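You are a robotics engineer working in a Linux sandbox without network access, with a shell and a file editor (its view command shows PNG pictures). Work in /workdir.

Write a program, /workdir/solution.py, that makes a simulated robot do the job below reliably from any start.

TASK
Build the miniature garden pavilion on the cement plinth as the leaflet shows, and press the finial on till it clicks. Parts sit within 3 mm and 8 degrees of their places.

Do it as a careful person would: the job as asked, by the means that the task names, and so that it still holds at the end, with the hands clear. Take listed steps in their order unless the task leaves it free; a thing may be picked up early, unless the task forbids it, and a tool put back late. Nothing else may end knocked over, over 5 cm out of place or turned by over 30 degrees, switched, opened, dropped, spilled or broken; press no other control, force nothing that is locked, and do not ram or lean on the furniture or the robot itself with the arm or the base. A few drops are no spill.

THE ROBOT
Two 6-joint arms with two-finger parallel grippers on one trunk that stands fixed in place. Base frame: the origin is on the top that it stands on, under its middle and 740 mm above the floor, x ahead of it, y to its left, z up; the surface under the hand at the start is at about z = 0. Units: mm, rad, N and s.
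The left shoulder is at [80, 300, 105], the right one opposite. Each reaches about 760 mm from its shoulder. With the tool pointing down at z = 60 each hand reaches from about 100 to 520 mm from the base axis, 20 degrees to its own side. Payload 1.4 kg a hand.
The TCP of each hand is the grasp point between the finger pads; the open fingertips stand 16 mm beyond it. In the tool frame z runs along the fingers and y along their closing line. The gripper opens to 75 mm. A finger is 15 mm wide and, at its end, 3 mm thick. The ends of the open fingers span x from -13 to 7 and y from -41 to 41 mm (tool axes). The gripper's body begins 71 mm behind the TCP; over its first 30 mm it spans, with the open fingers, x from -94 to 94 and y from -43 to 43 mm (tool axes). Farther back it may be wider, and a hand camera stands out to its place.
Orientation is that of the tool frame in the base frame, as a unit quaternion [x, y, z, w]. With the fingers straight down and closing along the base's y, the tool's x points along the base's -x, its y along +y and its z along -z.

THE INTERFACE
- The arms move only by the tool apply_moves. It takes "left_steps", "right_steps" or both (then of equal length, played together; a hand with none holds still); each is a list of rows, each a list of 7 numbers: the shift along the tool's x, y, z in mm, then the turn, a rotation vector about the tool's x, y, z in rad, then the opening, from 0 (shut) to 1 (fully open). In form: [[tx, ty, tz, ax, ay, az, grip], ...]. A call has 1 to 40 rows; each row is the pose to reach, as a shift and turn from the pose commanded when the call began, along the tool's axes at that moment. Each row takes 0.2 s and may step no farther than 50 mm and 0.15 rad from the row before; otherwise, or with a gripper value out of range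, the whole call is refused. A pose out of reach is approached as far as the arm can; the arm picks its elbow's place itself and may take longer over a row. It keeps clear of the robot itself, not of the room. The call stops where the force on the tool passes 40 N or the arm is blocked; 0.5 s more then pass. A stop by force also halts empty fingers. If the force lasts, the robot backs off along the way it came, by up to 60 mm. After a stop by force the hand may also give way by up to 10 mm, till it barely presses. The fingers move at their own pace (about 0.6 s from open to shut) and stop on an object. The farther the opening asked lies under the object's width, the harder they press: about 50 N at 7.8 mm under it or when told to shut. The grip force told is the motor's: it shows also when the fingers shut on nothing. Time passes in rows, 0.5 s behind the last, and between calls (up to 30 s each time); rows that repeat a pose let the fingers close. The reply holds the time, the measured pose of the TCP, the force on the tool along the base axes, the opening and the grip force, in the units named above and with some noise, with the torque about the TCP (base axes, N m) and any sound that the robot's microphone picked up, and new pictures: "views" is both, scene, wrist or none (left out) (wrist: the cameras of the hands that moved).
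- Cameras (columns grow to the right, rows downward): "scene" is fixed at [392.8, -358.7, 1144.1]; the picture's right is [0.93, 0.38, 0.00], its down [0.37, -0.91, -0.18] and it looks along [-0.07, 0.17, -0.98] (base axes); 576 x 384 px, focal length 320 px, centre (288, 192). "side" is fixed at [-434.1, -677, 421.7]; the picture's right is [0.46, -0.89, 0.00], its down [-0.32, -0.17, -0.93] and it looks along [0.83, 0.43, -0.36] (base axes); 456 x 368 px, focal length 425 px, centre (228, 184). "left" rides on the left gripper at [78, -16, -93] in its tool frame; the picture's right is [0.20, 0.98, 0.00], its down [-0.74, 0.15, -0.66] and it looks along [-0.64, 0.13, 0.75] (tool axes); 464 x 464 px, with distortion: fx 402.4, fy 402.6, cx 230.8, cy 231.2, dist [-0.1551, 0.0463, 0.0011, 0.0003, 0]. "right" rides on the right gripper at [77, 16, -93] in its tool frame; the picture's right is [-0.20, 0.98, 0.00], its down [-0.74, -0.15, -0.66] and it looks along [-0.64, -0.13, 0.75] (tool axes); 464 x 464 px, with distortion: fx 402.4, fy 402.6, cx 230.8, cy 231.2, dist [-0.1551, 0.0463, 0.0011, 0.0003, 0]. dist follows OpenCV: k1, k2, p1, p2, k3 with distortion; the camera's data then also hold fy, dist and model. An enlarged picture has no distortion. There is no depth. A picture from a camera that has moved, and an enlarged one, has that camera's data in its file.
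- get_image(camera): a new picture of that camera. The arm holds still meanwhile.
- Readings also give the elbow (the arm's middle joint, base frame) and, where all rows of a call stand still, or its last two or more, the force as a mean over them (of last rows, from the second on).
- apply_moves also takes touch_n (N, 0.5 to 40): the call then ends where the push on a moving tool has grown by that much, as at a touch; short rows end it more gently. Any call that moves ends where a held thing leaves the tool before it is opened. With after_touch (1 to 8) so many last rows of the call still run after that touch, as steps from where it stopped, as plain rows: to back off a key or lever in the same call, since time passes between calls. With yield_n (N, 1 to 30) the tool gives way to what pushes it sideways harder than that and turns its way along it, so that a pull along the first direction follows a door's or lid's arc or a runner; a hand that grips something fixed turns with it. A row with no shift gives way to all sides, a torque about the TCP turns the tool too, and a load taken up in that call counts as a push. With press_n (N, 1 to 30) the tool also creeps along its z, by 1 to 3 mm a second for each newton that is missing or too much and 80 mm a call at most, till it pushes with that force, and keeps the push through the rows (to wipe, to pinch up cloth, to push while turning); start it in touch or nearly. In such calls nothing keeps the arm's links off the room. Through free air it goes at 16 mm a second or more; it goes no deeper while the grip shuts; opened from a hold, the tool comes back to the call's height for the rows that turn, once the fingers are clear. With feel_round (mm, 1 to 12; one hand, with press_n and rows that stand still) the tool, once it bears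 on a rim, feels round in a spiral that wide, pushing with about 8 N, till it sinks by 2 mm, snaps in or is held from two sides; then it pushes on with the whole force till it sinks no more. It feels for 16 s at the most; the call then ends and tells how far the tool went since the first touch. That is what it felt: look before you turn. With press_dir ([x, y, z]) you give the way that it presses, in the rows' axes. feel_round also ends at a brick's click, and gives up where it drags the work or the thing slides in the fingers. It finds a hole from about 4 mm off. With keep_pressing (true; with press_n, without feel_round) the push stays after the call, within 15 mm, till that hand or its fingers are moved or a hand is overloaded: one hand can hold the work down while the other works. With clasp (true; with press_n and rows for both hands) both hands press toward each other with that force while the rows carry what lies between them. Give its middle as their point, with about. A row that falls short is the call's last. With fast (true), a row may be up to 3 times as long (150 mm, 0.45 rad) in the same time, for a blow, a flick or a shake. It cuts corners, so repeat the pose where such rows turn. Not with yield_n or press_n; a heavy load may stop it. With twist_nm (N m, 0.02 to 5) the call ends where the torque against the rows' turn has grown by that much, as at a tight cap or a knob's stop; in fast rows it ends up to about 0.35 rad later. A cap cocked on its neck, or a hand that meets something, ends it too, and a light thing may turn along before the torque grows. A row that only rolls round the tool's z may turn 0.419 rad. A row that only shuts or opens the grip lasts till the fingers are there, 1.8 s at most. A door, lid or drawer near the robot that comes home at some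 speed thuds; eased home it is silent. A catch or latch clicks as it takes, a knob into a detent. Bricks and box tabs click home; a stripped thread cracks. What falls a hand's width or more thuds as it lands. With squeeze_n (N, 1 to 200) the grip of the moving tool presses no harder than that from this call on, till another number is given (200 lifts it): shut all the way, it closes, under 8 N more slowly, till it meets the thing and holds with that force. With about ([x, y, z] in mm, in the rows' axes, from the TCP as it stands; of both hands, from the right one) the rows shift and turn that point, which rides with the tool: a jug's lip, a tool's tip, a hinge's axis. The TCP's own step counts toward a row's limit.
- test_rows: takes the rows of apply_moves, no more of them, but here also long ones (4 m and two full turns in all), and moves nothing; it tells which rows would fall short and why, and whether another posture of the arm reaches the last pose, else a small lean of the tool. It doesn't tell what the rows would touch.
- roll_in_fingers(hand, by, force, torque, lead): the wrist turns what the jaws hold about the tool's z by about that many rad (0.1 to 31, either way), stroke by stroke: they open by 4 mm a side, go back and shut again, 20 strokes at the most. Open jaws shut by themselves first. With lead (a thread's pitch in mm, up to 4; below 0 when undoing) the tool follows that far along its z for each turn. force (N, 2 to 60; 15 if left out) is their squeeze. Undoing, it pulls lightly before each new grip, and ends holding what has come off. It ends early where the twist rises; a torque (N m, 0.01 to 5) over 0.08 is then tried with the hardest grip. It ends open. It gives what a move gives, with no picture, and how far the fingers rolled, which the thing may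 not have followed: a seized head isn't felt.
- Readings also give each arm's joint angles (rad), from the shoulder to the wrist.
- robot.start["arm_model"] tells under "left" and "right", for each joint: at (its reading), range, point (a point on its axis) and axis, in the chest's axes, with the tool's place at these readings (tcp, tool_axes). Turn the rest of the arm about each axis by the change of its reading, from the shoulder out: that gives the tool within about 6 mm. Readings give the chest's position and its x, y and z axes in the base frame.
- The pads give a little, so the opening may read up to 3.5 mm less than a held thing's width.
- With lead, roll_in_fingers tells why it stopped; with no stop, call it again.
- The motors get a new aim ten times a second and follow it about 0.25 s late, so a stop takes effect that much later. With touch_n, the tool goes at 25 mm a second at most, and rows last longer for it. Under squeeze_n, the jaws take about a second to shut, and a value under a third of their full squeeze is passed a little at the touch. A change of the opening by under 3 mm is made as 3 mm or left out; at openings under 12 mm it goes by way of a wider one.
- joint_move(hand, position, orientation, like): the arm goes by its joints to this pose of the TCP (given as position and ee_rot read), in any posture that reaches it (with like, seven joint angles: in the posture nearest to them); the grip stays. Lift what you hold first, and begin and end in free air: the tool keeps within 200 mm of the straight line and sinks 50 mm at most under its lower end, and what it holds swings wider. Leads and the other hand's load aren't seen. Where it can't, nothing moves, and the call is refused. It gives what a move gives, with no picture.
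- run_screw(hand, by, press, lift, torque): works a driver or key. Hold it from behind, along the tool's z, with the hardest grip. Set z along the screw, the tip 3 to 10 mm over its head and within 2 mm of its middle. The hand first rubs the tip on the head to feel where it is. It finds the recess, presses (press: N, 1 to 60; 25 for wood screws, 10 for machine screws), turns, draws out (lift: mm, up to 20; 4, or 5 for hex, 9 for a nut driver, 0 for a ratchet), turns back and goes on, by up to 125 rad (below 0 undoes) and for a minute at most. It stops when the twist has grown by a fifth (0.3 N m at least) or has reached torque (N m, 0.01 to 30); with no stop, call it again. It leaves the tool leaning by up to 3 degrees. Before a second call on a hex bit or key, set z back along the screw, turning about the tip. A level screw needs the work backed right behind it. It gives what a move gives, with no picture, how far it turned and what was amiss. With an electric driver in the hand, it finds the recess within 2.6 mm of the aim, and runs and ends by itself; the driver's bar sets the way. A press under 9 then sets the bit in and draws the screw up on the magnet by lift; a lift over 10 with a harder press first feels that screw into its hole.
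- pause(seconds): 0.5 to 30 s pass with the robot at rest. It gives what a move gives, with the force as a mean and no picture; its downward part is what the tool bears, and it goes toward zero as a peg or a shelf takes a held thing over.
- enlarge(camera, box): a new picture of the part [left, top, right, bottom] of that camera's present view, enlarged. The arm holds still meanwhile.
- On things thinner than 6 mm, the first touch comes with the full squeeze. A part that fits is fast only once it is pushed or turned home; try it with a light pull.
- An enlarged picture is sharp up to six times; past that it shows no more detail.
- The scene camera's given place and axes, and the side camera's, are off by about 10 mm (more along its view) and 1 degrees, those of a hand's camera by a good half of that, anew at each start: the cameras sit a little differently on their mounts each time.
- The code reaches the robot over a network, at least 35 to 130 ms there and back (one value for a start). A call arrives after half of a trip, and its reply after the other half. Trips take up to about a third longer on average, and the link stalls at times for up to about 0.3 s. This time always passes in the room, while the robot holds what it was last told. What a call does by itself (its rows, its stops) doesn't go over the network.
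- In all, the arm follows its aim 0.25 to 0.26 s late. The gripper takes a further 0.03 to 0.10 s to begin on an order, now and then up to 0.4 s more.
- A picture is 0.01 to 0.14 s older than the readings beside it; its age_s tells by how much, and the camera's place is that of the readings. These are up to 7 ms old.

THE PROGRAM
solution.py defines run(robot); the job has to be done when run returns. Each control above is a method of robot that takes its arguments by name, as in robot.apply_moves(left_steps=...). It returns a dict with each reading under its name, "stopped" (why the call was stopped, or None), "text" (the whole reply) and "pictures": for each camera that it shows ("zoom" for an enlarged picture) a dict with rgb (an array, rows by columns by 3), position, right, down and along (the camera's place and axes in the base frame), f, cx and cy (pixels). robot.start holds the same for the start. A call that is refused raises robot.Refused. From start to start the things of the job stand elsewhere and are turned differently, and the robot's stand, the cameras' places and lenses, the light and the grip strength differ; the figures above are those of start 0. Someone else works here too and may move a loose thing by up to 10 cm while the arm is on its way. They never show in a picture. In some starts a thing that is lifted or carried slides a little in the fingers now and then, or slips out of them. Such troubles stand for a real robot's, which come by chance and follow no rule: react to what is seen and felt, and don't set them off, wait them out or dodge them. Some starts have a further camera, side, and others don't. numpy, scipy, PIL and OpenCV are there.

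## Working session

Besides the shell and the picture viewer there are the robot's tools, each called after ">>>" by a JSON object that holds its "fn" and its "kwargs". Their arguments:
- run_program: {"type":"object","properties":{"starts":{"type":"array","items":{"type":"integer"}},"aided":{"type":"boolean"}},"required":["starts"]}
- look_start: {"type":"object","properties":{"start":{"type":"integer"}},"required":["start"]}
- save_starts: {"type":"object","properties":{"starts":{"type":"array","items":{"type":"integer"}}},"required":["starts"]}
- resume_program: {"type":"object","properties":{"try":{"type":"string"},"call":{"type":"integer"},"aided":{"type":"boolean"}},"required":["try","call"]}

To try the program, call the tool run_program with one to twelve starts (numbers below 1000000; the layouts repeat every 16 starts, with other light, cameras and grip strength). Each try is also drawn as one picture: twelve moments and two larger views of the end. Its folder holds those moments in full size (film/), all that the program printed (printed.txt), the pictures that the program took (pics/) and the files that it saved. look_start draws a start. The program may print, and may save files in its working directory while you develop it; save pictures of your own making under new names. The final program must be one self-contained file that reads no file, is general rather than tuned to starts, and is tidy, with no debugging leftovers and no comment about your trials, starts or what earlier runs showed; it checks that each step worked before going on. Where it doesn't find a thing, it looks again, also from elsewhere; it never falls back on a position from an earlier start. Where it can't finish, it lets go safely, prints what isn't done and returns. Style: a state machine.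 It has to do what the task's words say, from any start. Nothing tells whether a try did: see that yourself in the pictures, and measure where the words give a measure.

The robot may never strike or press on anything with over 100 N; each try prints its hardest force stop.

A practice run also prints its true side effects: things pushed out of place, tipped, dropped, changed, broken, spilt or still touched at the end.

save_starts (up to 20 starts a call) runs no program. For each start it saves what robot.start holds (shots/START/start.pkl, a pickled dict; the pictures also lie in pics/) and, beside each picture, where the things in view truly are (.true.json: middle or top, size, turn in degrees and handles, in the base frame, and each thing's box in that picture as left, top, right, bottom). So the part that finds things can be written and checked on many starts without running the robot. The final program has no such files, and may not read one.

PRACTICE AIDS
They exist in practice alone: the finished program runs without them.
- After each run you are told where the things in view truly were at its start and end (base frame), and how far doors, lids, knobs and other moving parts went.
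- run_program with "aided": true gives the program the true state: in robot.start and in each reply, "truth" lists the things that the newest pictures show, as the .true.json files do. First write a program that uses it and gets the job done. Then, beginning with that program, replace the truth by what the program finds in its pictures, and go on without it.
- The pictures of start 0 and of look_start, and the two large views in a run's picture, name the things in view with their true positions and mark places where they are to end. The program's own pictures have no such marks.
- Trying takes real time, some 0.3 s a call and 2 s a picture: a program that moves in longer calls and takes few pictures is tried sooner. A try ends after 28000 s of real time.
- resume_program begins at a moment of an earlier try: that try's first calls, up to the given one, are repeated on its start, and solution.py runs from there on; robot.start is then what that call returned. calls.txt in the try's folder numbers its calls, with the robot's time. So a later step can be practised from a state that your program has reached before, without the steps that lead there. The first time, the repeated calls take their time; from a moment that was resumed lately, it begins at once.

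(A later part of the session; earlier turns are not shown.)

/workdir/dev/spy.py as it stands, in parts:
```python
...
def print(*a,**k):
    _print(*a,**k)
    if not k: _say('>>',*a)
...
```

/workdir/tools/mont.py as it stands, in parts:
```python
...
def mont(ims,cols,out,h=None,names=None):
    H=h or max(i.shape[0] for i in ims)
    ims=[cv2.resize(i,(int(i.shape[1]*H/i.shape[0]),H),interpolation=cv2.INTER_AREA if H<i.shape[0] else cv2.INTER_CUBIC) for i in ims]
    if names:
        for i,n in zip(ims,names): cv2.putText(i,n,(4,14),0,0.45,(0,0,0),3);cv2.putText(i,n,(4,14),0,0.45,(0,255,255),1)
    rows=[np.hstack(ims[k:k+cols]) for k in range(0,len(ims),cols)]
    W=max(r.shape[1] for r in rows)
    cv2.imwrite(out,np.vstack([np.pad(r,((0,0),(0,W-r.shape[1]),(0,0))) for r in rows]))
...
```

View /workdir/runs/070_start221/film.png

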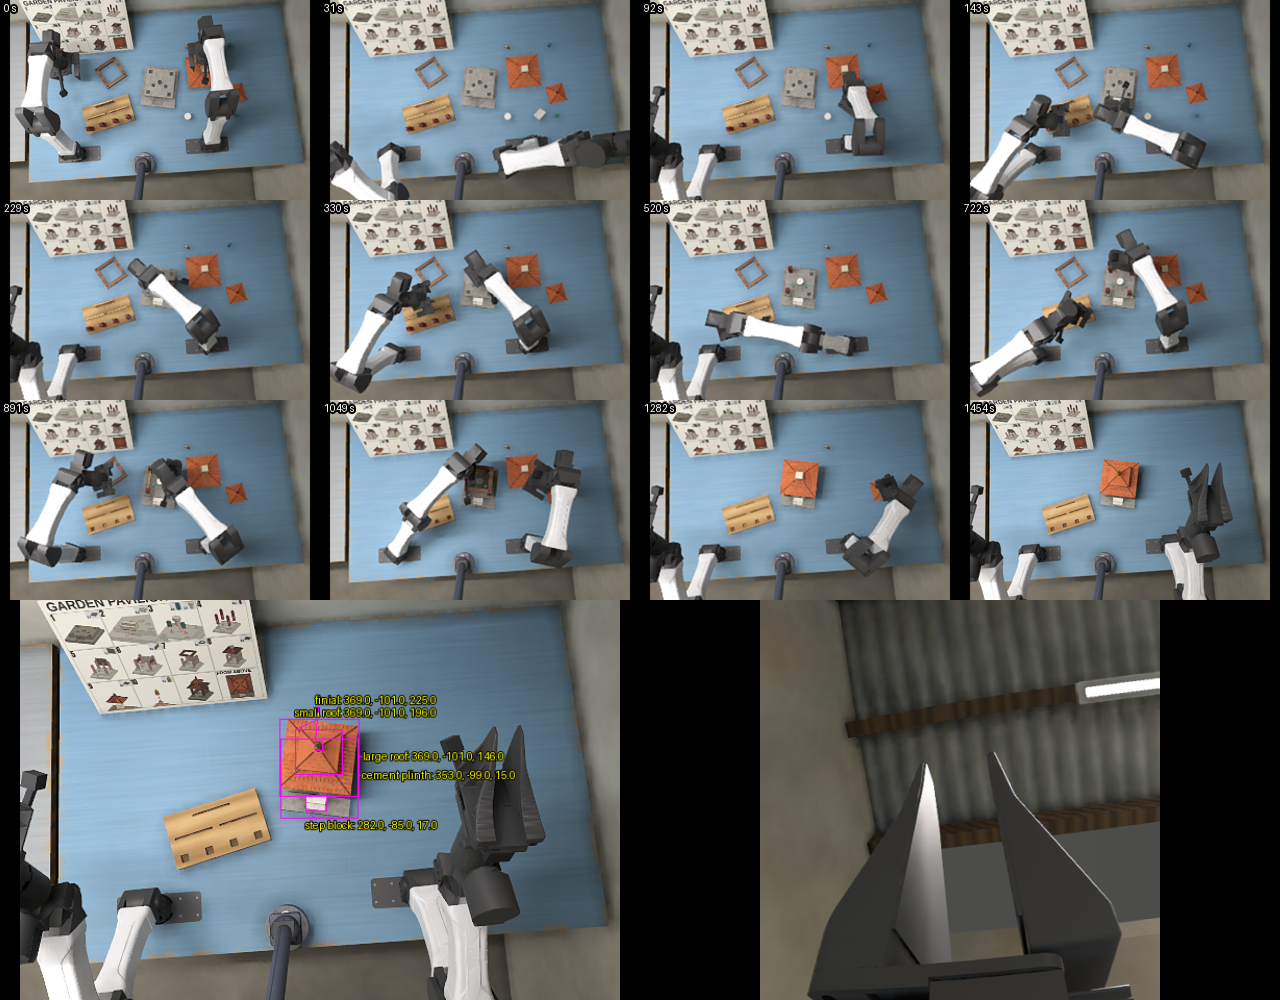

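```bash
cd /workdir && cmp solution.py old/solution_070.py && echo same && ls resume.txt 2>&1; wc -l solution.py; grep -n "open(\|pickle\|np.load\|imread\|truth" solution.py | head
```

```text
same
ls: cannot access 'resume.txt': No such file or directory
2723 solution.py
```

>>> {"fn": "run_program", "kwargs": {"starts": [222,223,224,225,226,227,228,229]}}

```text
start 222: the program ran to its end; ended at 1343 s after 1294 calls; force stops 0; side effects: none; picture: runs/071_start222/film.png
truly, at the start (base frame, mm): cement plinth middle [469.0, -163.0, 15.0], turned 6.0 degrees; step block middle [303.0, -31.0, 10.0], turned -43.0 degrees; miniature table middle [312.0, -281.0, 19.0], turned 58.0 degrees; drum stool middle [230.0, -381.0, 13.0], turned 0.0 degrees; drum stool middle [347.0, -437.0, 13.0], turned 9.0 degrees; grooved post middle [141.0, 237.0, 56.0], turned -83.0 degrees; grooved post middle [149.0, 178.0, 56.0], turned -83.0 degrees; grooved post middle [156.0, 118.0, 56.0], turned -83.0 degrees; grooved post middle [163.0, 59.0, 56.0], turned -83.0 degrees; low railing middle [195.0, 209.0, 22.0], turned -83.0 degrees; low railing middle [209.0, 99.0, 22.0], turned -83.0 degrees; lattice screen middle [244.0, 159.0, 41.0], turned -83.0 degrees; beam frame middle [414.0, 139.0, 6.0], turned 70.0 degrees; large roof middle [562.0, -413.0, 32.0], turned -51.0 degrees; small roof middle [252.0, -134.0, 25.0], turned 5.0 degrees; leaflet middle [625.0, 294.0, 133.0], turned -93.0 degrees
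truly, at the end (base frame, mm): cement plinth middle [473.0, -159.0, 15.0], turned -12.0 degrees; step block middle [459.0, -230.0, 17.0], turned -12.0 degrees; miniature table middle [477.0, -140.0, 37.0], turned -3.0 degrees; drum stool middle [445.0, -152.0, 31.0], turned 17.0 degrees; drum stool middle [502.0, -164.0, 31.0], turned 3.0 degrees; grooved post middle [438.0, -85.0, 68.0], turned 168.0 degrees; grooved post middle [515.0, -203.0, 68.0], turned 168.0 degrees; grooved post middle [536.0, -106.0, 68.0], turned 168.0 degrees; low railing middle [526.0, -154.0, 46.0], turned -102.0 degrees; beam frame middle [477.0, -144.0, 116.0], turned 78.0 degrees; large roof middle [478.0, -144.0, 146.0], turned -11.0 degrees; small roof middle [478.0, -145.0, 196.0], turned -11.0 degrees; finial middle [478.0, -145.0, 225.0], turned -173.0 degrees
The step block is in its place.
The drum stool is in its place.
The drum stool is in its place.
pick: the miniature table is not where it was
The miniature table is in its place.
The grooved post is in its place.
The grooved post is in its place.
The grooved post is in its place.
The grooved post is in its place.
The lattice screen is in its place.
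The low railing is in its place.
The low railing is in its place.
The beam frame is in its place.
The large roof is in its place.
The small roof is in its place.
The finial is in its place.
The pavilion is built, and the finial has clicked on.

start 223: the program ran to its end; ended at 1562 s after 1018 calls; force stops 0; side effects: none; picture: runs/071_start223/film.png
truly, at the start (base frame, mm): cement plinth middle [340.0, -181.0, 15.0], turned -97.0 degrees; step block middle [308.0, -413.0, 10.0], turned 32.0 degrees; miniature table middle [507.0, -465.0, 19.0], turned 61.0 degrees; drum stool middle [247.0, -453.0, 13.0], turned 87.0 degrees; drum stool middle [99.0, -469.0, 13.0], turned -64.0 degrees; grooved post middle [239.0, 172.0, 56.0], turned -113.0 degrees; grooved post middle [216.0, 117.0, 56.0], turned -113.0 degrees; grooved post middle [192.0, 61.0, 56.0], turned -113.0 degrees; grooved post middle [169.0, 6.0, 56.0], turned -113.0 degrees; low railing middle [271.0, 120.0, 22.0], turned -113.0 degrees; low railing middle [229.0, 19.0, 22.0], turned -113.0 degrees; lattice screen middle [289.0, 53.0, 41.0], turned -113.0 degrees; beam frame middle [450.0, 23.0, 6.0], turned -92.0 degrees; large roof middle [574.0, -314.0, 32.0], turned 137.0 degrees; small roof middle [380.0, -619.0, 25.0], turned 17.0 degrees; finial middle [305.0, -325.0, 7.0], turned -12.0 degrees
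truly, at the end (base frame, mm): cement plinth middle [340.0, -181.0, 15.0], turned -97.0 degrees; step block middle [268.0, -172.0, 17.0], turned -97.0 degrees; miniature table middle [359.0, -183.0, 37.0], turned 90.0 degrees; drum stool middle [337.0, -210.0, 31.0], turned 121.0 degrees; drum stool middle [344.0, -153.0, 31.0], turned 121.0 degrees; grooved post middle [312.0, -127.0, 68.0], turned 173.0 degrees; grooved post middle [399.0, -238.0, 68.0], turned 173.0 degrees; grooved post middle [299.0, -226.0, 68.0], turned 173.0 degrees; grooved post middle [411.0, -139.0, 68.0], turned 173.0 degrees; low railing middle [349.0, -232.0, 46.0], turned 173.0 degrees; low railing middle [361.0, -133.0, 46.0], turned 172.0 degrees; lattice screen middle [405.0, -189.0, 65.0], turned -97.0 degrees; beam frame middle [356.0, -182.0, 116.0], turned -97.0 degrees; large roof middle [356.0, -182.0, 146.0], turned 173.0 degrees; small roof middle [355.0, -182.0, 196.0], turned 83.0 degrees; finial middle [355.0, -182.0, 225.0], turned -159.0 degrees
reach: the step block is not under the fingers
The step block is in its place.
The drum stool is in its place.
The drum stool is in its place.
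The miniature table is in its place.
The grooved post is in its place.
The grooved post is in its place.
withdraw: the grooved post does not go into its place
The grooved post is in its place.
The grooved post is in its place.
The lattice screen is in its place.
The low railing is in its place.
The low railing is in its place.
The beam frame is in its place.
The large roof is in its place.
The small roof is in its place.
The finial is in its place.
The pavilion is built, and the finial has clicked on.

start 224: the program ran to its end; ended at 1712 s after 1103 calls; force stops 0; side effects: none; picture: runs/071_start224/film.png
truly, at the start (base frame, mm): cement plinth middle [510.0, -194.0, 15.0], turned -82.0 degrees; step block middle [376.0, -632.0, 10.0], turned 25.0 degrees; miniature table middle [354.0, -449.0, 19.0], turned 28.0 degrees; drum stool middle [397.0, -544.0, 13.0], turned -108.0 degrees; drum stool middle [521.0, -589.0, 13.0], turned 21.0 degrees; grooved post middle [255.0, 179.0, 56.0], turned -117.0 degrees; grooved post middle [227.0, 126.0, 56.0], turned -117.0 degrees; grooved post middle [200.0, 73.0, 56.0], turned -117.0 degrees; grooved post middle [172.0, 19.0, 56.0], turned -117.0 degrees; low railing middle [283.0, 125.0, 22.0], turned -117.0 degrees; low railing middle [232.0, 27.0, 22.0], turned -117.0 degrees; lattice screen middle [295.0, 57.0, 41.0], turned -117.0 degrees; beam frame middle [262.0, -192.0, 6.0], turned 44.0 degrees; large roof middle [589.0, -449.0, 32.0], turned -143.0 degrees; small roof middle [125.0, -453.0, 25.0], turned 103.0 degrees; finial middle [319.0, -377.0, 7.0], turned -143.0 degrees
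truly, at the end (base frame, mm): cement plinth middle [469.0, -202.0, 15.0], turned -100.0 degrees; step block middle [398.0, -189.0, 17.0], turned -100.0 degrees; miniature table middle [487.0, -205.0, 37.0], turned 10.0 degrees; drum stool middle [465.0, -230.0, 31.0], turned -82.0 degrees; drum stool middle [475.0, -174.0, 31.0], turned 57.0 degrees; grooved post middle [426.0, -245.0, 68.0], turned 170.0 degrees; grooved post middle [443.0, -146.0, 68.0], turned 170.0 degrees; grooved post middle [542.0, -164.0, 68.0], turned 170.0 degrees; grooved post middle [524.0, -262.0, 68.0], turned 170.0 degrees; low railing middle [476.0, -253.0, 46.0], turned 170.0 degrees; low railing middle [493.0, -155.0, 46.0], turned 170.0 degrees; lattice screen middle [533.0, -212.0, 65.0], turned -100.0 degrees; beam frame middle [484.0, -204.0, 116.0], turned -10.0 degrees; large roof middle [485.0, -204.0, 146.0], turned -100.0 degrees; small roof middle [485.0, -204.0, 196.0], turned -100.0 degrees; finial middle [485.0, -204.0, 225.0], turned 116.0 degrees
The step block is in its place.
The drum stool is in its place.
The drum stool is in its place.
The miniature table is in its place.
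The grooved post is in its place.
The grooved post is in its place.
The grooved post is in its place.
The grooved post is in its place.
The lattice screen is in its place.
The low railing is in its place.
The low railing is in its place.
The beam frame is in its place.
The large roof is in its place.
The small roof is in its place.
The finial is in its place.
The pavilion is built, and the finial has clicked on.

start 225: the program ran to its end; ended at 1266 s after 848 calls; force stops 0; side effects: none; picture: runs/071_start225/film.png
truly, at the start (base frame, mm): cement plinth middle [190.0, -91.0, 15.0], turned -91.0 degrees; step block middle [353.0, -373.0, 10.0], turned 19.0 degrees; miniature table middle [296.0, 41.0, 19.0], turned -15.0 degrees; drum stool middle [644.0, -73.0, 13.0], turned 149.0 degrees; drum stool middle [539.0, -352.0, 13.0], turned -121.0 degrees; grooved post middle [218.0, 298.0, 56.0], turned -94.0 degrees; grooved post middle [214.0, 238.0, 56.0], turned -94.0 degrees; grooved post middle [210.0, 178.0, 56.0], turned -94.0 degrees; grooved post middle [206.0, 118.0, 56.0], turned -94.0 degrees; low railing middle [266.0, 260.0, 22.0], turned -94.0 degrees; low railing middle [258.0, 150.0, 22.0], turned -94.0 degrees; lattice screen middle [304.0, 202.0, 41.0], turned -94.0 degrees; beam frame middle [416.0, 309.0, 6.0], turned -165.0 degrees; large roof middle [427.0, -197.0, 32.0], turned 11.0 degrees; small roof middle [451.0, -358.0, 25.0], turned 10.0 degrees; finial middle [267.0, -324.0, 7.0], turned -25.0 degrees
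truly, at the end (base frame, mm): cement plinth middle [190.0, -91.0, 15.0], turned -91.0 degrees; step block middle [117.0, -89.0, 17.0], turned -91.0 degrees; miniature table middle [209.0, -91.0, 37.0], turned -9.0 degrees; drum stool middle [190.0, -119.0, 31.0], turned -146.0 degrees; drum stool middle [191.0, -62.0, 31.0], turned -58.0 degrees; grooved post middle [254.0, -142.0, 68.0], turned 89.0 degrees; grooved post middle [156.0, -40.0, 68.0], turned 178.0 degrees; grooved post middle [256.0, -42.0, 68.0], turned 179.0 degrees; grooved post middle [154.0, -140.0, 68.0], turned -91.0 degrees; low railing middle [204.0, -141.0, 46.0], turned 179.0 degrees; low railing middle [206.0, -41.0, 46.0], turned 178.0 degrees; lattice screen middle [255.0, -92.0, 65.0], turned -91.0 degrees; beam frame middle [205.0, -91.0, 116.0], turned 89.0 degrees; large roof middle [206.0, -91.0, 146.0], turned 89.0 degrees; small roof middle [206.0, -91.0, 196.0], turned 89.0 degrees; finial middle [206.0, -91.0, 225.0], turned -112.0 degrees
The step block is in its place.
The drum stool is in its place.
The miniature table is in its place.
The drum stool is in its place.
The grooved post is in its place.
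The grooved post is in its place.
The grooved post is in its place.
The grooved post is in its place.
The lattice screen is in its place.
The low railing is in its place.
The low railing is in its place.
reach: the beam frame is not under the fingers
The beam frame is in its place.
The large roof is in its place.
The small roof is in its place.
The finial is in its place.
The pavilion is built, and the finial has clicked on.

start 226: the program ran to its end; ended at 1344 s after 915 calls; force stops 0; side effects: none; picture: runs/071_start226/film.png
truly, at the start (base frame, mm): cement plinth middle [370.0, -185.0, 15.0], turned -95.0 degrees; step block middle [106.0, -116.0, 10.0], turned -173.0 degrees; miniature table middle [214.0, -366.0, 19.0], turned -117.0 degrees; drum stool middle [218.0, -241.0, 13.0], turned 117.0 degrees; drum stool middle [476.0, -627.0, 13.0], turned -148.0 degrees; grooved post middle [259.0, 132.0, 56.0], turned -92.0 degrees; grooved post middle [257.0, 72.0, 56.0], turned -92.0 degrees; grooved post middle [256.0, 12.0, 56.0], turned -92.0 degrees; grooved post middle [254.0, -48.0, 56.0], turned -92.0 degrees; low railing middle [308.0, 96.0, 22.0], turned -92.0 degrees; low railing middle [305.0, -14.0, 22.0], turned -92.0 degrees; lattice screen middle [348.0, 40.0, 41.0], turned -92.0 degrees; beam frame middle [456.0, 96.0, 6.0], turned 168.0 degrees; large roof middle [592.0, -422.0, 32.0], turned 15.0 degrees; small roof middle [321.0, -388.0, 25.0], turned -162.0 degrees; finial middle [90.0, -554.0, 7.0], turned 118.0 degrees
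truly, at the end (base frame, mm): cement plinth middle [370.0, -185.0, 15.0], turned -95.0 degrees; step block middle [299.0, -178.0, 17.0], turned -95.0 degrees; miniature table middle [388.0, -187.0, 37.0], turned -38.0 degrees; drum stool middle [368.0, -213.0, 31.0], turned 145.0 degrees; drum stool middle [373.0, -157.0, 31.0], turned -81.0 degrees; grooved post middle [340.0, -132.0, 68.0], turned 175.0 degrees; grooved post middle [331.0, -231.0, 68.0], turned 175.0 degrees; grooved post middle [430.0, -240.0, 68.0], turned 175.0 degrees; grooved post middle [439.0, -141.0, 68.0], turned 175.0 degrees; low railing middle [380.0, -236.0, 46.0], turned 174.0 degrees; low railing middle [389.0, -136.0, 46.0], turned 175.0 degrees; lattice screen middle [435.0, -191.0, 65.0], turned -95.0 degrees; beam frame middle [385.0, -186.0, 116.0], turned 175.0 degrees; large roof middle [385.0, -186.0, 146.0], turned -5.0 degrees; small roof middle [384.0, -187.0, 196.0], turned 175.0 degrees; finial middle [384.0, -187.0, 225.0], turned 146.0 degrees
pick: the step block is not where it was
pick: the step block is not where it was
The step block is in its place.
The drum stool is in its place.
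The drum stool is in its place.
The miniature table is in its place.
The grooved post is in its place.
The grooved post is in its place.
The grooved post is in its place.
The grooved post is in its place.
The lattice screen is in its place.
The low railing is in its place.
The low railing is in its place.
The beam frame is in its place.
The large roof is in its place.
The small roof is in its place.
The finial is in its place.
The pavilion is built, and the finial has clicked on.

start 227: the program ran to its end; ended at 1512 s after 1096 calls; force stops 0; side effects: none; picture: runs/071_start227/film.png
truly, at the start (base frame, mm): cement plinth middle [302.0, 85.0, 15.0], turned -88.0 degrees; step block middle [464.0, 14.0, 10.0], turned 109.0 degrees; miniature table middle [353.0, -84.0, 19.0], turned -114.0 degrees; drum stool middle [119.0, -145.0, 13.0], turned 121.0 degrees; drum stool middle [250.0, -199.0, 13.0], turned -37.0 degrees; grooved post middle [194.0, 448.0, 56.0], turned -92.0 degrees; grooved post middle [191.0, 388.0, 56.0], turned -92.0 degrees; grooved post middle [189.0, 328.0, 56.0], turned -92.0 degrees; grooved post middle [187.0, 268.0, 56.0], turned -92.0 degrees; low railing middle [242.0, 412.0, 22.0], turned -92.0 degrees; low railing middle [238.0, 302.0, 22.0], turned -92.0 degrees; lattice screen middle [282.0, 355.0, 41.0], turned -92.0 degrees; beam frame middle [391.0, 264.0, 6.0], turned -90.0 degrees; large roof middle [499.0, -172.0, 32.0], turned 31.0 degrees; small roof middle [393.0, -402.0, 25.0], turned 146.0 degrees; finial middle [267.0, -100.0, 7.0], turned -83.0 degrees
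truly, at the end (base frame, mm): cement plinth middle [302.0, 85.0, 15.0], turned -88.0 degrees; step block middle [230.0, 83.0, 17.0], turned -89.0 degrees; miniature table middle [321.0, 85.0, 37.0], turned -106.0 degrees; drum stool middle [302.0, 114.0, 31.0], turned 168.0 degrees; drum stool middle [304.0, 56.0, 31.0], turned -5.0 degrees; grooved post middle [369.0, 36.0, 68.0], turned -178.0 degrees; grooved post middle [269.0, 34.0, 68.0], turned -178.0 degrees; grooved post middle [266.0, 134.0, 68.0], turned -88.0 degrees; grooved post middle [366.0, 137.0, 68.0], turned 2.0 degrees; low railing middle [319.0, 35.0, 46.0], turned -178.0 degrees; low railing middle [316.0, 135.0, 46.0], turned 2.0 degrees; lattice screen middle [367.0, 87.0, 65.0], turned 91.0 degrees; beam frame middle [318.0, 85.0, 116.0], turned -88.0 degrees; large roof middle [318.0, 85.0, 146.0], turned 92.0 degrees; small roof middle [318.0, 85.0, 196.0], turned -88.0 degrees; finial middle [318.0, 85.0, 225.0], turned 141.0 degrees
The step block is in its place.
The drum stool is in its place.
The miniature table is in its place.
The drum stool is in its place.
The grooved post is in its place.
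The grooved post is in its place.
The grooved post is in its place.
The grooved post is in its place.
The lattice screen is in its place.
The low railing is in its place.
The low railing is in its place.
The beam frame is in its place.
The large roof is in its place.
pick: the small roof is not where it was
The small roof is in its place.
The finial is in its place.
The pavilion is built, and the finial has clicked on.

start 228: the program ran to its end; ended at 1258 s after 1042 calls; force stops 0; side effects: none; picture: runs/071_start228/film.png
truly, at the start (base frame, mm): cement plinth middle [283.0, -140.0, 15.0], turned -10.0 degrees; step block middle [170.0, -439.0, 10.0], turned 67.0 degrees; miniature table middle [490.0, -135.0, 19.0], turned -117.0 degrees; drum stool middle [548.0, -135.0, 13.0], turned 106.0 degrees; drum stool middle [588.0, -224.0, 13.0], turned 119.0 degrees; grooved post middle [178.0, 231.0, 56.0], turned -98.0 degrees; grooved post middle [169.0, 171.0, 56.0], turned -98.0 degrees; grooved post middle [161.0, 112.0, 56.0], turned -98.0 degrees; grooved post middle [152.0, 52.0, 56.0], turned -98.0 degrees; low railing middle [222.0, 189.0, 22.0], turned -98.0 degrees; low railing middle [207.0, 80.0, 22.0], turned -98.0 degrees; lattice screen middle [256.0, 128.0, 41.0], turned -98.0 degrees; beam frame middle [394.0, 159.0, 6.0], turned 81.0 degrees; large roof middle [325.0, -363.0, 32.0], turned -105.0 degrees; small roof middle [407.0, -534.0, 25.0], turned -158.0 degrees; finial middle [416.0, -206.0, 7.0], turned -64.0 degrees
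truly, at the end (base frame, mm): cement plinth middle [283.0, -140.0, 15.0], turned -10.0 degrees; step block middle [270.0, -212.0, 17.0], turned -10.0 degrees; miniature table middle [286.0, -122.0, 37.0], turned -105.0 degrees; drum stool middle [254.0, -135.0, 31.0], turned 162.0 degrees; drum stool middle [312.0, -144.0, 31.0], turned 151.0 degrees; grooved post middle [326.0, -184.0, 68.0], turned 170.0 degrees; grooved post middle [244.0, -68.0, 68.0], turned 170.0 degrees; grooved post middle [228.0, -167.0, 68.0], turned -100.0 degrees; grooved post middle [343.0, -85.0, 68.0], turned 170.0 degrees; low railing middle [236.0, -117.0, 46.0], turned -99.0 degrees; low railing middle [335.0, -134.0, 46.0], turned -100.0 degrees; lattice screen middle [294.0, -77.0, 65.0], turned 170.0 degrees; beam frame middle [286.0, -126.0, 116.0], turned -10.0 degrees; large roof middle [286.0, -126.0, 146.0], turned -10.0 degrees; small roof middle [286.0, -126.0, 196.0], turned -100.0 degrees; finial middle [286.0, -126.0, 225.0], turned -146.0 degrees
pick: the step block is not where it was
The step block is in its place.
The drum stool is in its place.
The drum stool is in its place.
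The miniature table is in its place.
The grooved post is in its place.
The grooved post is in its place.
The grooved post is in its place.
The grooved post is in its place.
The lattice screen is in its place.
The low railing is in its place.
The low railing is in its place.
The beam frame is in its place.
The large roof is in its place.
The small roof is in its place.
The finial is in its place.
The pavilion is built, and the finial has clicked on.

start 229: the program ran to its end; ended at 1329 s after 1092 calls; force stops 0; side effects: none; picture: runs/071_start229/film.png
truly, at the start (base frame, mm): cement plinth middle [216.0, -103.0, 15.0], turned 172.0 degrees; step block middle [195.0, -351.0, 10.0], turned 146.0 degrees; miniature table middle [260.0, -264.0, 19.0], turned -37.0 degrees; drum stool middle [551.0, -329.0, 13.0], turned -70.0 degrees; drum stool middle [438.0, -425.0, 13.0], turned -128.0 degrees; grooved post middle [154.0, 224.0, 56.0], turned -64.0 degrees; grooved post middle [180.0, 170.0, 56.0], turned -64.0 degrees; grooved post middle [206.0, 116.0, 56.0], turned -64.0 degrees; grooved post middle [232.0, 62.0, 56.0], turned -64.0 degrees; low railing middle [214.0, 214.0, 22.0], turned -64.0 degrees; low railing middle [262.0, 115.0, 22.0], turned -64.0 degrees; lattice screen middle [276.0, 183.0, 41.0], turned -64.0 degrees; beam frame middle [435.0, 146.0, 6.0], turned -112.0 degrees; large roof middle [439.0, -175.0, 32.0], turned -69.0 degrees; small roof middle [269.0, -477.0, 25.0], turned -56.0 degrees; finial middle [302.0, -353.0, 7.0], turned 49.0 degrees
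truly, at the end (base frame, mm): cement plinth middle [216.0, -103.0, 15.0], turned 172.0 degrees; step block middle [227.0, -32.0, 17.0], turned 172.0 degrees; miniature table middle [213.0, -122.0, 37.0], turned -7.0 degrees; drum stool middle [187.0, -101.0, 31.0], turned 47.0 degrees; grooved post middle [172.0, -61.0, 68.0], turned -98.0 degrees; grooved post middle [271.0, -76.0, 68.0], turned -98.0 degrees; grooved post middle [256.0, -175.0, 68.0], turned 172.0 degrees; grooved post middle [157.0, -160.0, 68.0], turned -98.0 degrees; low railing middle [264.0, -125.0, 46.0], turned -98.0 degrees; low railing middle [164.0, -111.0, 46.0], turned -98.0 degrees; lattice screen middle [207.0, -167.0, 65.0], turned 172.0 degrees; beam frame middle [214.0, -118.0, 116.0], turned 172.0 degrees; large roof middle [215.0, -117.0, 146.0], turned -8.0 degrees; small roof middle [215.0, -118.0, 196.0], turned 82.0 degrees; finial middle [215.0, -118.0, 225.0], turned -124.0 degrees
The step block is in its place.
The drum stool is in its place.
The miniature table is in its place.
The drum stool is in its place.
The grooved post is in its place.
The grooved post is in its place.
The grooved post is in its place.
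The grooved post is in its place.
The lattice screen is in its place.
The low railing is in its place.
The low railing is in its place.
The beam frame is in its place.
The large roof is in its place.
The small roof is in its place.
The finial is in its place.
The pavilion is built, and the finial has clicked on.
```

```bash
cd /workdir && cat tools/measure.py && python3 tools/measure.py <<'EOF'
222: cement plinth middle [473.0, -159.0, 15.0], turned -12.0 degrees; step block middle [459.0, -230.0, 17.0], turned -12.0 degrees; miniature table middle [477.0, -140.0, 37.0], turned -3.0 degrees; drum stool middle [445.0, -152.0, 31.0], turned 17.0 degrees; drum stool middle [502.0, -164.0, 31.0], turned 3.0 degrees; grooved post middle [438.0, -85.0, 68.0], turned 168.0 degrees; grooved post middle [515.0, -203.0, 68.0], turned 168.0 degrees; grooved post middle [536.0, -106.0, 68.0], turned 168.0 degrees; low railing middle [526.0, -154.0, 46.0], turned -102.0 degrees; beam frame middle [477.0, -144.0, 116.0], turned 78.0 degrees; large roof middle [478.0, -144.0, 146.0], turned -11.0 degrees; small roof middle [478.0, -145.0, 196.0], turned -11.0 degrees; finial middle [478.0, -145.0, 225.0], turned -173.0 degrees
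223: cement plinth middle [340.0, -181.0, 15.0], turned -97.0 degrees; step block middle [268.0, -172.0, 17.0], turned -97.0 degrees; miniature table middle [359.0, -183.0, 37.0], turned 90.0 degrees; drum stool middle [337.0, -210.0, 31.0], turned 121.0 degrees; drum stool middle [344.0, -153.0, 31.0], turned 121.0 degrees; grooved post middle [312.0, -127.0, 68.0], turned 173.0 degrees; grooved post middle [399.0, -238.0, 68.0], turned 173.0 degrees; grooved post middle [299.0, -226.0, 68.0], turned 173.0 degrees; grooved post middle [411.0, -139.0, 68.0], turned 173.0 degrees; low railing middle [349.0, -232.0, 46.0], turned 173.0 degrees; low railing middle [361.0, -133.0, 46.0], turned 172.0 degrees; lattice screen middle [405.0, -189.0, 65.0], turned -97.0 degrees; beam frame middle [356.0, -182.0, 116.0], turned -97.0 degrees; large roof middle [356.0, -182.0, 146.0], turned 173.0 degrees; small roof middle [355.0, -182.0, 196.0], turned 83.0 degrees; finial middle [355.0, -182.0, 225.0], turned -159.0 degrees
224: cement plinth middle [469.0, -202.0, 15.0], turned -100.0 degrees; step block middle [398.0, -189.0, 17.0], turned -100.0 degrees; miniature table middle [487.0, -205.0, 37.0], turned 10.0 degrees; drum stool middle [465.0, -230.0, 31.0], turned -82.0 degrees; drum stool middle [475.0, -174.0, 31.0], turned 57.0 degrees; grooved post middle [426.0, -245.0, 68.0], turned 170.0 degrees; grooved post middle [443.0, -146.0, 68.0], turned 170.0 degrees; grooved post middle [542.0, -164.0, 68.0], turned 170.0 degrees; grooved post middle [524.0, -262.0, 68.0], turned 170.0 degrees; low railing middle [476.0, -253.0, 46.0], turned 170.0 degrees; low railing middle [493.0, -155.0, 46.0], turned 170.0 degrees; lattice screen middle [533.0, -212.0, 65.0], turned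 -100.0 degrees; beam frame middle [484.0, -204.0, 116.0], turned -10.0 degrees; large roof middle [485.0, -204.0, 146.0], turned -100.0 degrees; small roof middle [485.0, -204.0, 196.0], turned -100.0 degrees; finial middle [485.0, -204.0, 225.0], turned 116.0 degrees
225: cement plinth middle [190.0, -91.0, 15.0], turned -91.0 degrees; step block middle [117.0, -89.0, 17.0], turned -91.0 degrees; miniature table middle [209.0, -91.0, 37.0], turned -9.0 degrees; drum stool middle [190.0, -119.0, 31.0], turned -146.0 degrees; drum stool middle [191.0, -62.0, 31.0], turned -58.0 degrees; grooved post middle [254.0, -142.0, 68.0], turned 89.0 degrees; grooved post middle [156.0, -40.0, 68.0], turned 178.0 degrees; grooved post middle [256.0, -42.0, 68.0], turned 179.0 degrees; grooved post middle [154.0, -140.0, 68.0], turned -91.0 degrees; low railing middle [204.0, -141.0, 46.0], turned 179.0 degrees; low railing middle [206.0, -41.0, 46.0], turned 178.0 degrees; lattice screen middle [255.0, -92.0, 65.0], turned -91.0 degrees; beam frame middle [205.0, -91.0, 116.0], turned 89.0 degrees; large roof middle [206.0, -91.0, 146.0], turned 89.0 degrees; small roof middle [206.0, -91.0, 196.0], turned 89.0 degrees; finial middle [206.0, -91.0, 225.0], turned -112.0 degrees
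226: cement plinth middle [370.0, -185.0, 15.0], turned -95.0 degrees; step block middle [299.0, -178.0, 17.0], turned -95.0 degrees; miniature table middle [388.0, -187.0, 37.0], turned -38.0 degrees; drum stool middle [368.0, -213.0, 31.0], turned 145.0 degrees; drum stool middle [373.0, -157.0, 31.0], turned -81.0 degrees; grooved post middle [340.0, -132.0, 68.0], turned 175.0 degrees; grooved post middle [331.0, -231.0, 68.0], turned 175.0 degrees; grooved post middle [430.0, -240.0, 68.0], turned 175.0 degrees; grooved post middle [439.0, -141.0, 68.0], turned 175.0 degrees; low railing middle [380.0, -236.0, 46.0], turned 174.0 degrees; low railing middle [389.0, -136.0, 46.0], turned 175.0 degrees; lattice screen middle [435.0, -191.0, 65.0], turned -95.0 degrees; beam frame middle [385.0, -186.0, 116.0], turned 175.0 degrees; large roof middle [385.0, -186.0, 146.0], turned -5.0 degrees; small roof middle [384.0, -187.0, 196.0], turned 175.0 degrees; finial middle [384.0, -187.0, 225.0], turned 146.0 degrees
227: cement plinth middle [302.0, 85.0, 15.0], turned -88.0 degrees; step block middle [230.0, 83.0, 17.0], turned -89.0 degrees; miniature table middle [321.0, 85.0, 37.0], turned -106.0 degrees; drum stool middle [302.0, 114.0, 31.0], turned 168.0 degrees; drum stool middle [304.0, 56.0, 31.0], turned -5.0 degrees; grooved post middle [369.0, 36.0, 68.0], turned -178.0 degrees; grooved post middle [269.0, 34.0, 68.0], turned -178.0 degrees; grooved post middle [266.0, 134.0, 68.0], turned -88.0 degrees; grooved post middle [366.0, 137.0, 68.0], turned 2.0 degrees; low railing middle [319.0, 35.0, 46.0], turned -178.0 degrees; low railing middle [316.0, 135.0, 46.0], turned 2.0 degrees; lattice screen middle [367.0, 87.0, 65.0], turned 91.0 degrees; beam frame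 middle [318.0, 85.0, 116.0], turned -88.0 degrees; large roof middle [318.0, 85.0, 146.0], turned 92.0 degrees; small roof middle [318.0, 85.0, 196.0], turned -88.0 degrees; finial middle [318.0, 85.0, 225.0], turned 141.0 degrees
228: cement plinth middle [283.0, -140.0, 15.0], turned -10.0 degrees; step block middle [270.0, -212.0, 17.0], turned -10.0 degrees; miniature table middle [286.0, -122.0, 37.0], turned -105.0 degrees; drum stool middle [254.0, -135.0, 31.0], turned 162.0 degrees; drum stool middle [312.0, -144.0, 31.0], turned 151.0 degrees; grooved post middle [326.0, -184.0, 68.0], turned 170.0 degrees; grooved post middle [244.0, -68.0, 68.0], turned 170.0 degrees; grooved post middle [228.0, -167.0, 68.0], turned -100.0 degrees; grooved post middle [343.0, -85.0, 68.0], turned 170.0 degrees; low railing middle [236.0, -117.0, 46.0], turned -99.0 degrees; low railing middle [335.0, -134.0, 46.0], turned -100.0 degrees; lattice screen middle [294.0, -77.0, 65.0], turned 170.0 degrees; beam frame middle [286.0, -126.0, 116.0], turned -10.0 degrees; large roof middle [286.0, -126.0, 146.0], turned -10.0 degrees; small roof middle [286.0, -126.0, 196.0], turned -100.0 degrees; finial middle [286.0, -126.0, 225.0], turned -146.0 degrees
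229: cement plinth middle [216.0, -103.0, 15.0], turned 172.0 degrees; step block middle [227.0, -32.0, 17.0], turned 172.0 degrees; miniature table middle [213.0, -122.0, 37.0], turned -7.0 degrees; drum stool middle [187.0, -101.0, 31.0], turned 47.0 degrees; grooved post middle [172.0, -61.0, 68.0], turned -98.0 degrees; grooved post middle [271.0, -76.0, 68.0], turned -98.0 degrees; grooved post middle [256.0, -175.0, 68.0], turned 172.0 degrees; grooved post middle [157.0, -160.0, 68.0], turned -98.0 degrees; low railing middle [264.0, -125.0, 46.0], turned -98.0 degrees; low railing middle [164.0, -111.0, 46.0], turned -98.0 degrees; lattice screen middle [207.0, -167.0, 65.0], turned 172.0 degrees; beam frame middle [214.0, -118.0, 116.0], turned 172.0 degrees; large roof middle [215.0, -117.0, 146.0], turned -8.0 degrees; small roof middle [215.0, -118.0, 196.0], turned 82.0 degrees; finial middle [215.0, -118.0, 225.0], turned -124.0 degrees
EOF
```

```text
"""reads lines 'N: <truth at the end>' on stdin; prints the worst offsets from the places"""
import sys,re,numpy as np
P={'step block':[(0,-87.2,17)],'miniature table':[(0,4,37)],'drum stool':[(-29,-14,31),(29,-14,31)],'grooved post':[(x,y,68) for x in(-50,50) for y in(-50,50)],
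'low railing':[(-50,0,46),(50,0,46)],'lattice screen':[(0,50,65)],'beam frame':[(0,0,116)],'large roof':[(0,0,146)],'small roof':[(0,0,196)],'finial':[(0,0,225)]}
for l in sys.stdin:
    if not l.strip(): continue
    T=[(n.strip(),np.array(eval(p)),float(a)) for n,p,a in re.findall(r'([a-z ]+) middle (\[.*?\]), turned (\S+) degrees',l)]
    _,c,a=T[0];r=np.radians(a);R=np.array([[np.cos(r),-np.sin(r),0],[np.sin(r),np.cos(r),0],[0,0,1]]);o=[];w=0
    for n,p,b in T[1:]:
        if n not in P: continue
        q=(p-c*[1,1,0])@R-[0,15,0];o.append((min(np.linalg.norm(q-x) for x in P[n]),n))
        if n not in('miniature table','drum stool','finial'): w=max(w,abs((b-a+45)%90-45))
    print(l.split(':')[0],len(o),'of 15 listed; worst %.1f mm (%s),'%max(o),w,'deg')
222 12 of 15 listed; worst 2.0 mm (small roof), 1.0 deg
223 15 of 15 listed; worst 1.4 mm (large roof), 1.0 deg
224 15 of 15 listed; worst 1.4 mm (small roof), 0 deg
225 15 of 15 listed; worst 1.1 mm (drum stool), 1.0 deg
226 15 of 15 listed; worst 1.2 mm (small roof), 1.0 deg
227 15 of 15 listed; worst 1.3 mm (grooved post), 1.0 deg
228 15 of 15 listed; worst 1.3 mm (grooved post), 1.0 deg
229 14 of 15 listed; worst 1.4 mm (large roof), 0 deg
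```

```bash
cd /workdir && for s in 222 223 224 225 226 227 228 229; do echo "== $s"; ls runs/071_start$s | tr '\n' ' '; echo; grep -n -i "click\|thud\|left the\|slip\|slid\|blocked\|limit\|refused" runs/071_start$s/calls.txt | cut -c1-220 | head -20; done; head -5 runs/071_start223/calls.txt | cut -c1-300
```

```text
== 222
calls.txt film film.png pics printed.txt solution.py 
== 223
calls.txt film film.png pics printed.txt solution.py 
== 224
calls.txt film film.png pics printed.txt solution.py 
== 225
calls.txt film film.png pics printed.txt solution.py 
== 226
calls.txt film film.png pics printed.txt solution.py 
== 227
calls.txt film film.png pics printed.txt solution.py 
== 228
calls.txt film film.png pics printed.txt solution.py 
== 229
calls.txt film film.png pics printed.txt solution.py 
1 7.4 s apply_moves
2 8.2 s joint_move
3 15.5 s apply_moves
4 16.3 s joint_move
5 16.4 s get_image
```

View /workdir/runs/071_start222/film.png

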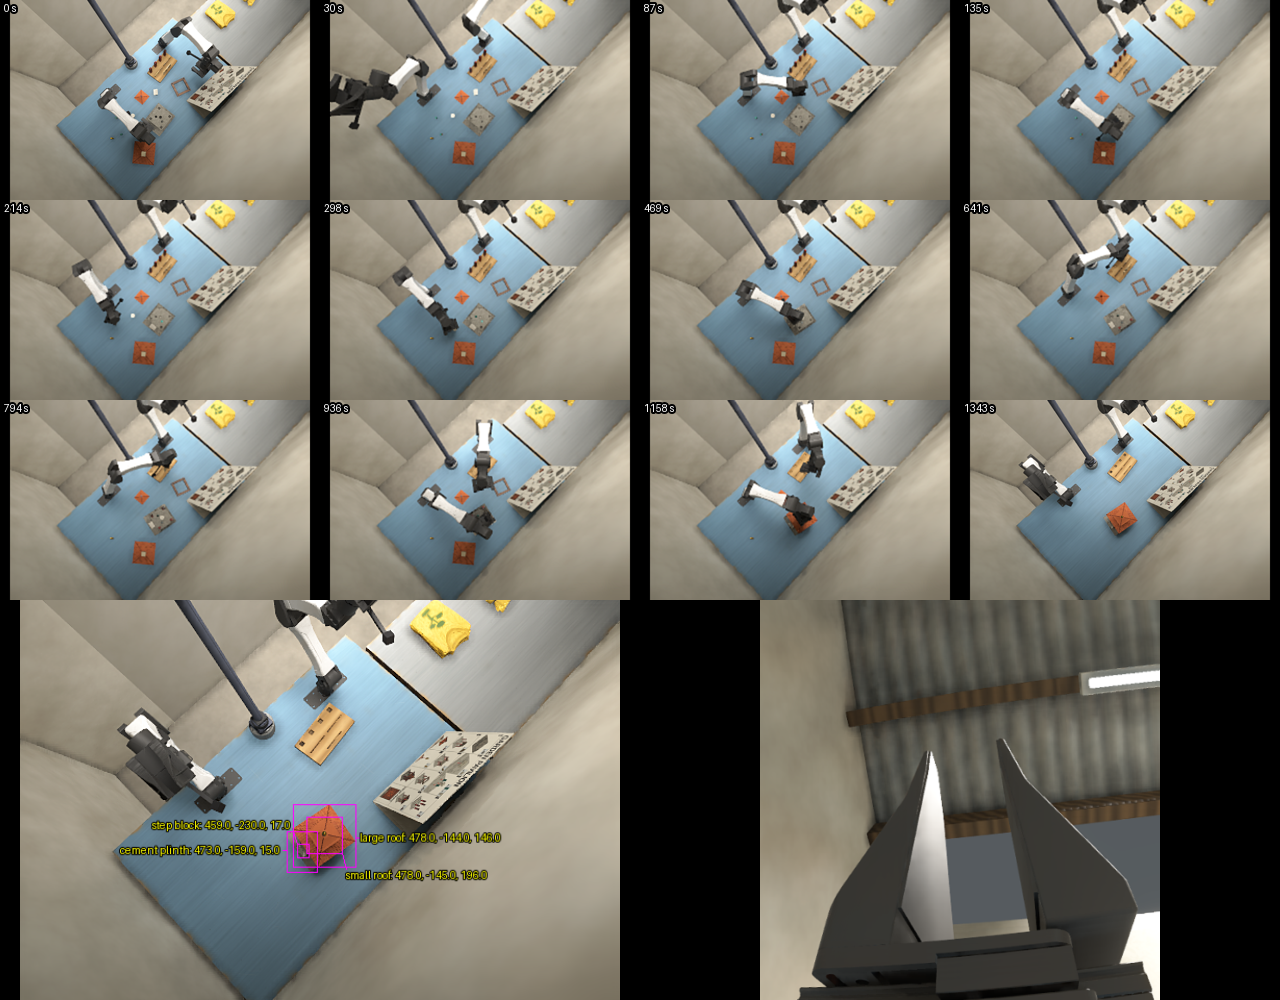

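```bash
cd /workdir && ls runs/071_start222/pics | grep png | wc -l; ls runs/071_start222/pics | grep png | tail -45 | tr '\n' ' '; echo; ls runs/071_start229/pics | grep png | tail -45 | tr '\n' ' '; echo; ls runs/071_start222/film; cat runs/071_start223/printed.txt
```

```text
415
873_zoom.png 874_zoom.png 876_zoom.png 877_zoom.png 880_zoom.png 881_zoom.png 883_zoom.png 884_zoom.png 886_zoom.png 887_zoom.png 891_zoom.png 892_zoom.png 896_zoom.png 898_zoom.png 900_zoom.png 902_zoom.png 904_zoom.png 909_zoom.png 911_zoom.png 913_zoom.png 915_zoom.png 916_zoom.png 917_zoom.png 919_zoom.png 920_zoom.png 922_zoom.png 923_zoom.png 925_zoom.png 926_zoom.png 928_zoom.png 929_zoom.png 931_zoom.png 932_zoom.png 934_zoom.png 935_zoom.png 938_zoom.png 939_zoom.png 943_zoom.png 944_zoom.png 986_zoom.png 988_zoom.png 990_zoom.png 992_zoom.png 996_zoom.png 998_zoom.png 
906_zoom.png 908_zoom.png 910_zoom.png 914_zoom.png 917_zoom.png 919_zoom.png 921_zoom.png 922_zoom.png 923_zoom.png 925_zoom.png 926_zoom.png 928_zoom.png 929_zoom.png 931_zoom.png 932_zoom.png 934_zoom.png 935_zoom.png 937_zoom.png 938_zoom.png 940_zoom.png 941_zoom.png 943_zoom.png 944_zoom.png 946_zoom.png 947_zoom.png 952_zoom.png 953_zoom.png 957_zoom.png 959_zoom.png 961_zoom.png 963_zoom.png 965_zoom.png 969_zoom.png 971_zoom.png 973_zoom.png 974_zoom.png 976_zoom.png 978_zoom.png 980_zoom.png 982_zoom.png 986_zoom.png 988_zoom.png 992_zoom.png 996_zoom.png 998_zoom.png 
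00_0s.png
01_30s.png
02_87s.png
03_135s.png
04_214s.png
05_298s.png
06_469s.png
07_641s.png
08_794s.png
09_936s.png
10_1158s.png
11_1343s.png
reach: the step block is not under the fingers
The step block is in its place.
The drum stool is in its place.
The drum stool is in its place.
The miniature table is in its place.
The grooved post is in its place.
The grooved post is in its place.
withdraw: the grooved post does not go into its place
The grooved post is in its place.
The grooved post is in its place.
The lattice screen is in its place.
The low railing is in its place.
The low railing is in its place.
The beam frame is in its place.
The large roof is in its place.
The small roof is in its place.
The finial is in its place.
The pavilion is built, and the finial has clicked on.
```

```bash
cd /workdir && grep -n -i "trial\|\bstart [0-9]\|earlier run\|debug\|TODO\|XXX\|practice\|aided\|imwrite\|\.save(" solution.py | head; echo ---; grep -n "print(" solution.py; echo ---; sed -n 1,40p solution.py
```

```text
1603:    def trial(self, thing, view, T, covariance, count, draws):
1618:        tried = [self.trial(thing, whole, T, on_top(T, 5, 5, 1), 2, 40) for T in believed]
1629:                tried.append(self.trial(thing, view, T, on_top(T, 2 + radius / 40, 5, 6 if self.raised(thing, T) else 1), 1, 12))
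---
2127:                print(f"{state.__name__}: {trouble}")
2234:        print("Not found:", ", ".join(thing.kind.name for thing in world.things if not thing.known))
2628:            print(f"The {part.kind.name} is not to be seen in its place.")
2639:            print(f"The {part.kind.name} is in its place.")
2719:        print("Not put in place: " + ", ".join(missing) if missing else "The pavilion is built, and the finial has clicked on.")
---
"""Builds the miniature garden pavilion on its plinth, in the leaflet's order, and presses the finial on.

All things are found by fitting their shapes to the cameras' pictures, and the same fits tell how the soft arms
stand off their readings. The states of Job, at the end of this file, follow each other like this:

    at first        fold_arms > survey (> sweep) > choose; calibrate before an arm's first errand
    for each part   choose > pick > reach > grasp > bring > post_watcher (> pass_tier) > hover > dip
                    > sink (> press) > release > check; after a miss, withdraw > hover; to grasp anew, set_down
    if need be      judge_plinth > hook > pull, before the posts go in
    after trouble   recover > trace (a fallen part) or survey; a panel that lies flat is first stood on end in its holder
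    at last         put_away > report
"""

import re
from functools import cached_property, lru_cache
from itertools import islice, product
from operator import itemgetter

import cv2
import numpy as np
from scipy.spatial import ConvexHull, distance_matrix
from scipy.spatial.transform import Rotation

# ----------------------------------------------------------------------------
# Poses: 4x4 matrices, mm and rad. A small change of pose is (shift, turn).
# ----------------------------------------------------------------------------

X, Y, Z = np.eye(3)
DEG = np.pi / 180


def turn(vector):
    return cv2.Rodrigues(np.asarray(vector, float))[0]


def turn_vector(R):
    return Rotation.from_matrix(R).as_rotvec()


def spin(axis, angles):
```

```bash
cd /workdir && cat tools/mont.py; python3 - <<'EOF'
import glob,re,os
for s in (222,229):
    d=f'runs/071_start{s}'
    calls={int(l.split()[0]):(float(l.split()[1]),l.split()[3]) for l in open(d+'/calls.txt')}
    fs=sorted(glob.glob(d+'/pics/*.png'),key=lambda f:int(os.path.basename(f).split('_')[0]))
    print(s,len(calls),[os.path.basename(f) for f in fs[-3:]])
    import json
    out=[]
    for f in fs:
        n=int(os.path.basename(f).split('_')[0])
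        if n in calls and calls[n][0]>850 and calls[n][0]<1250:
            out.append((n,int(calls[n][0])))
    print(out[::4])
EOF
```

```text
import sys,cv2,numpy as np
def mont(ims,cols,out,h=None,names=None):
    H=h or max(i.shape[0] for i in ims)
    ims=[cv2.resize(i,(int(i.shape[1]*H/i.shape[0]),H),interpolation=cv2.INTER_AREA if H<i.shape[0] else cv2.INTER_CUBIC) for i in ims]
    if names:
        for i,n in zip(ims,names): cv2.putText(i,n,(4,14),0,0.45,(0,0,0),3);cv2.putText(i,n,(4,14),0,0.45,(0,255,255),1)
    rows=[np.hstack(ims[k:k+cols]) for k in range(0,len(ims),cols)]
    W=max(r.shape[1] for r in rows)
    cv2.imwrite(out,np.vstack([np.pad(r,((0,0),(0,W-r.shape[1]),(0,0))) for r in rows]))
if __name__=='__main__':
    cols=int(sys.argv[1]);h=int(sys.argv[2]);f=sys.argv[3:]
    mont([cv2.imread(x) for x in f],cols,'/workdir/view/m.png',h or None,[x.split('/')[-1][:-4] for x in f])
222 1294 ['1329_zoom.png', '1349_zoom.png', '1350_zoom.png']
[(896, 851), (904, 852), (915, 853), (920, 853), (926, 853), (932, 854), (939, 871), (988, 937), (998, 937), (1005, 938), (1011, 938), (1017, 938), (1024, 945), (1030, 955), (1080, 1037), (1088, 1051), (1098, 1067), (1105, 1078), (1111, 1086), (1117, 1094), (1123, 1099), (1131, 1112), (1142, 1128), (1152, 1143), (1159, 1150), (1165, 1158), (1171, 1163), (1178, 1169), (1188, 1185), (1196, 1198), (1206, 1211), (1211, 1218), (1217, 1226), (1224, 1232), (1232, 1244)]
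229 1092 ['1127_zoom.png', '1148_zoom.png', '1149_zoom.png']
[(779, 851), (818, 908), (826, 909), (837, 911), (843, 917), (849, 928), (855, 939), (861, 948), (898, 1005), (906, 1021), (917, 1038), (923, 1048), (929, 1058), (935, 1066), (941, 1083), (947, 1091), (959, 1111), (969, 1124), (976, 1130), (986, 1152), (998, 1177), (1008, 1188), (1015, 1196), (1022, 1213), (1028, 1223), (1036, 1236)]
```

```bash
cd /workdir && python3 - <<'EOF'
import glob,os,sys
sys.path.insert(0,'tools')
from mont import mont
import cv2
fs=[]
for s,want in ((222,(1005,1011,1017,1030,1105,1117,1123,1131)),(229,(818,826,837,843,855,861,923,935))):
    d=f'runs/071_start{s}/pics'
    for n in want:
        fs+=glob.glob(f'{d}/{n}_*.png')[:1]
mont([cv2.imread(f) for f in fs],4,'view/m.png',330,[f.split('start')[1][:3]+' '+os.path.basename(f)[:-4] for f in fs])
EOF
```

```text
(no output)
```

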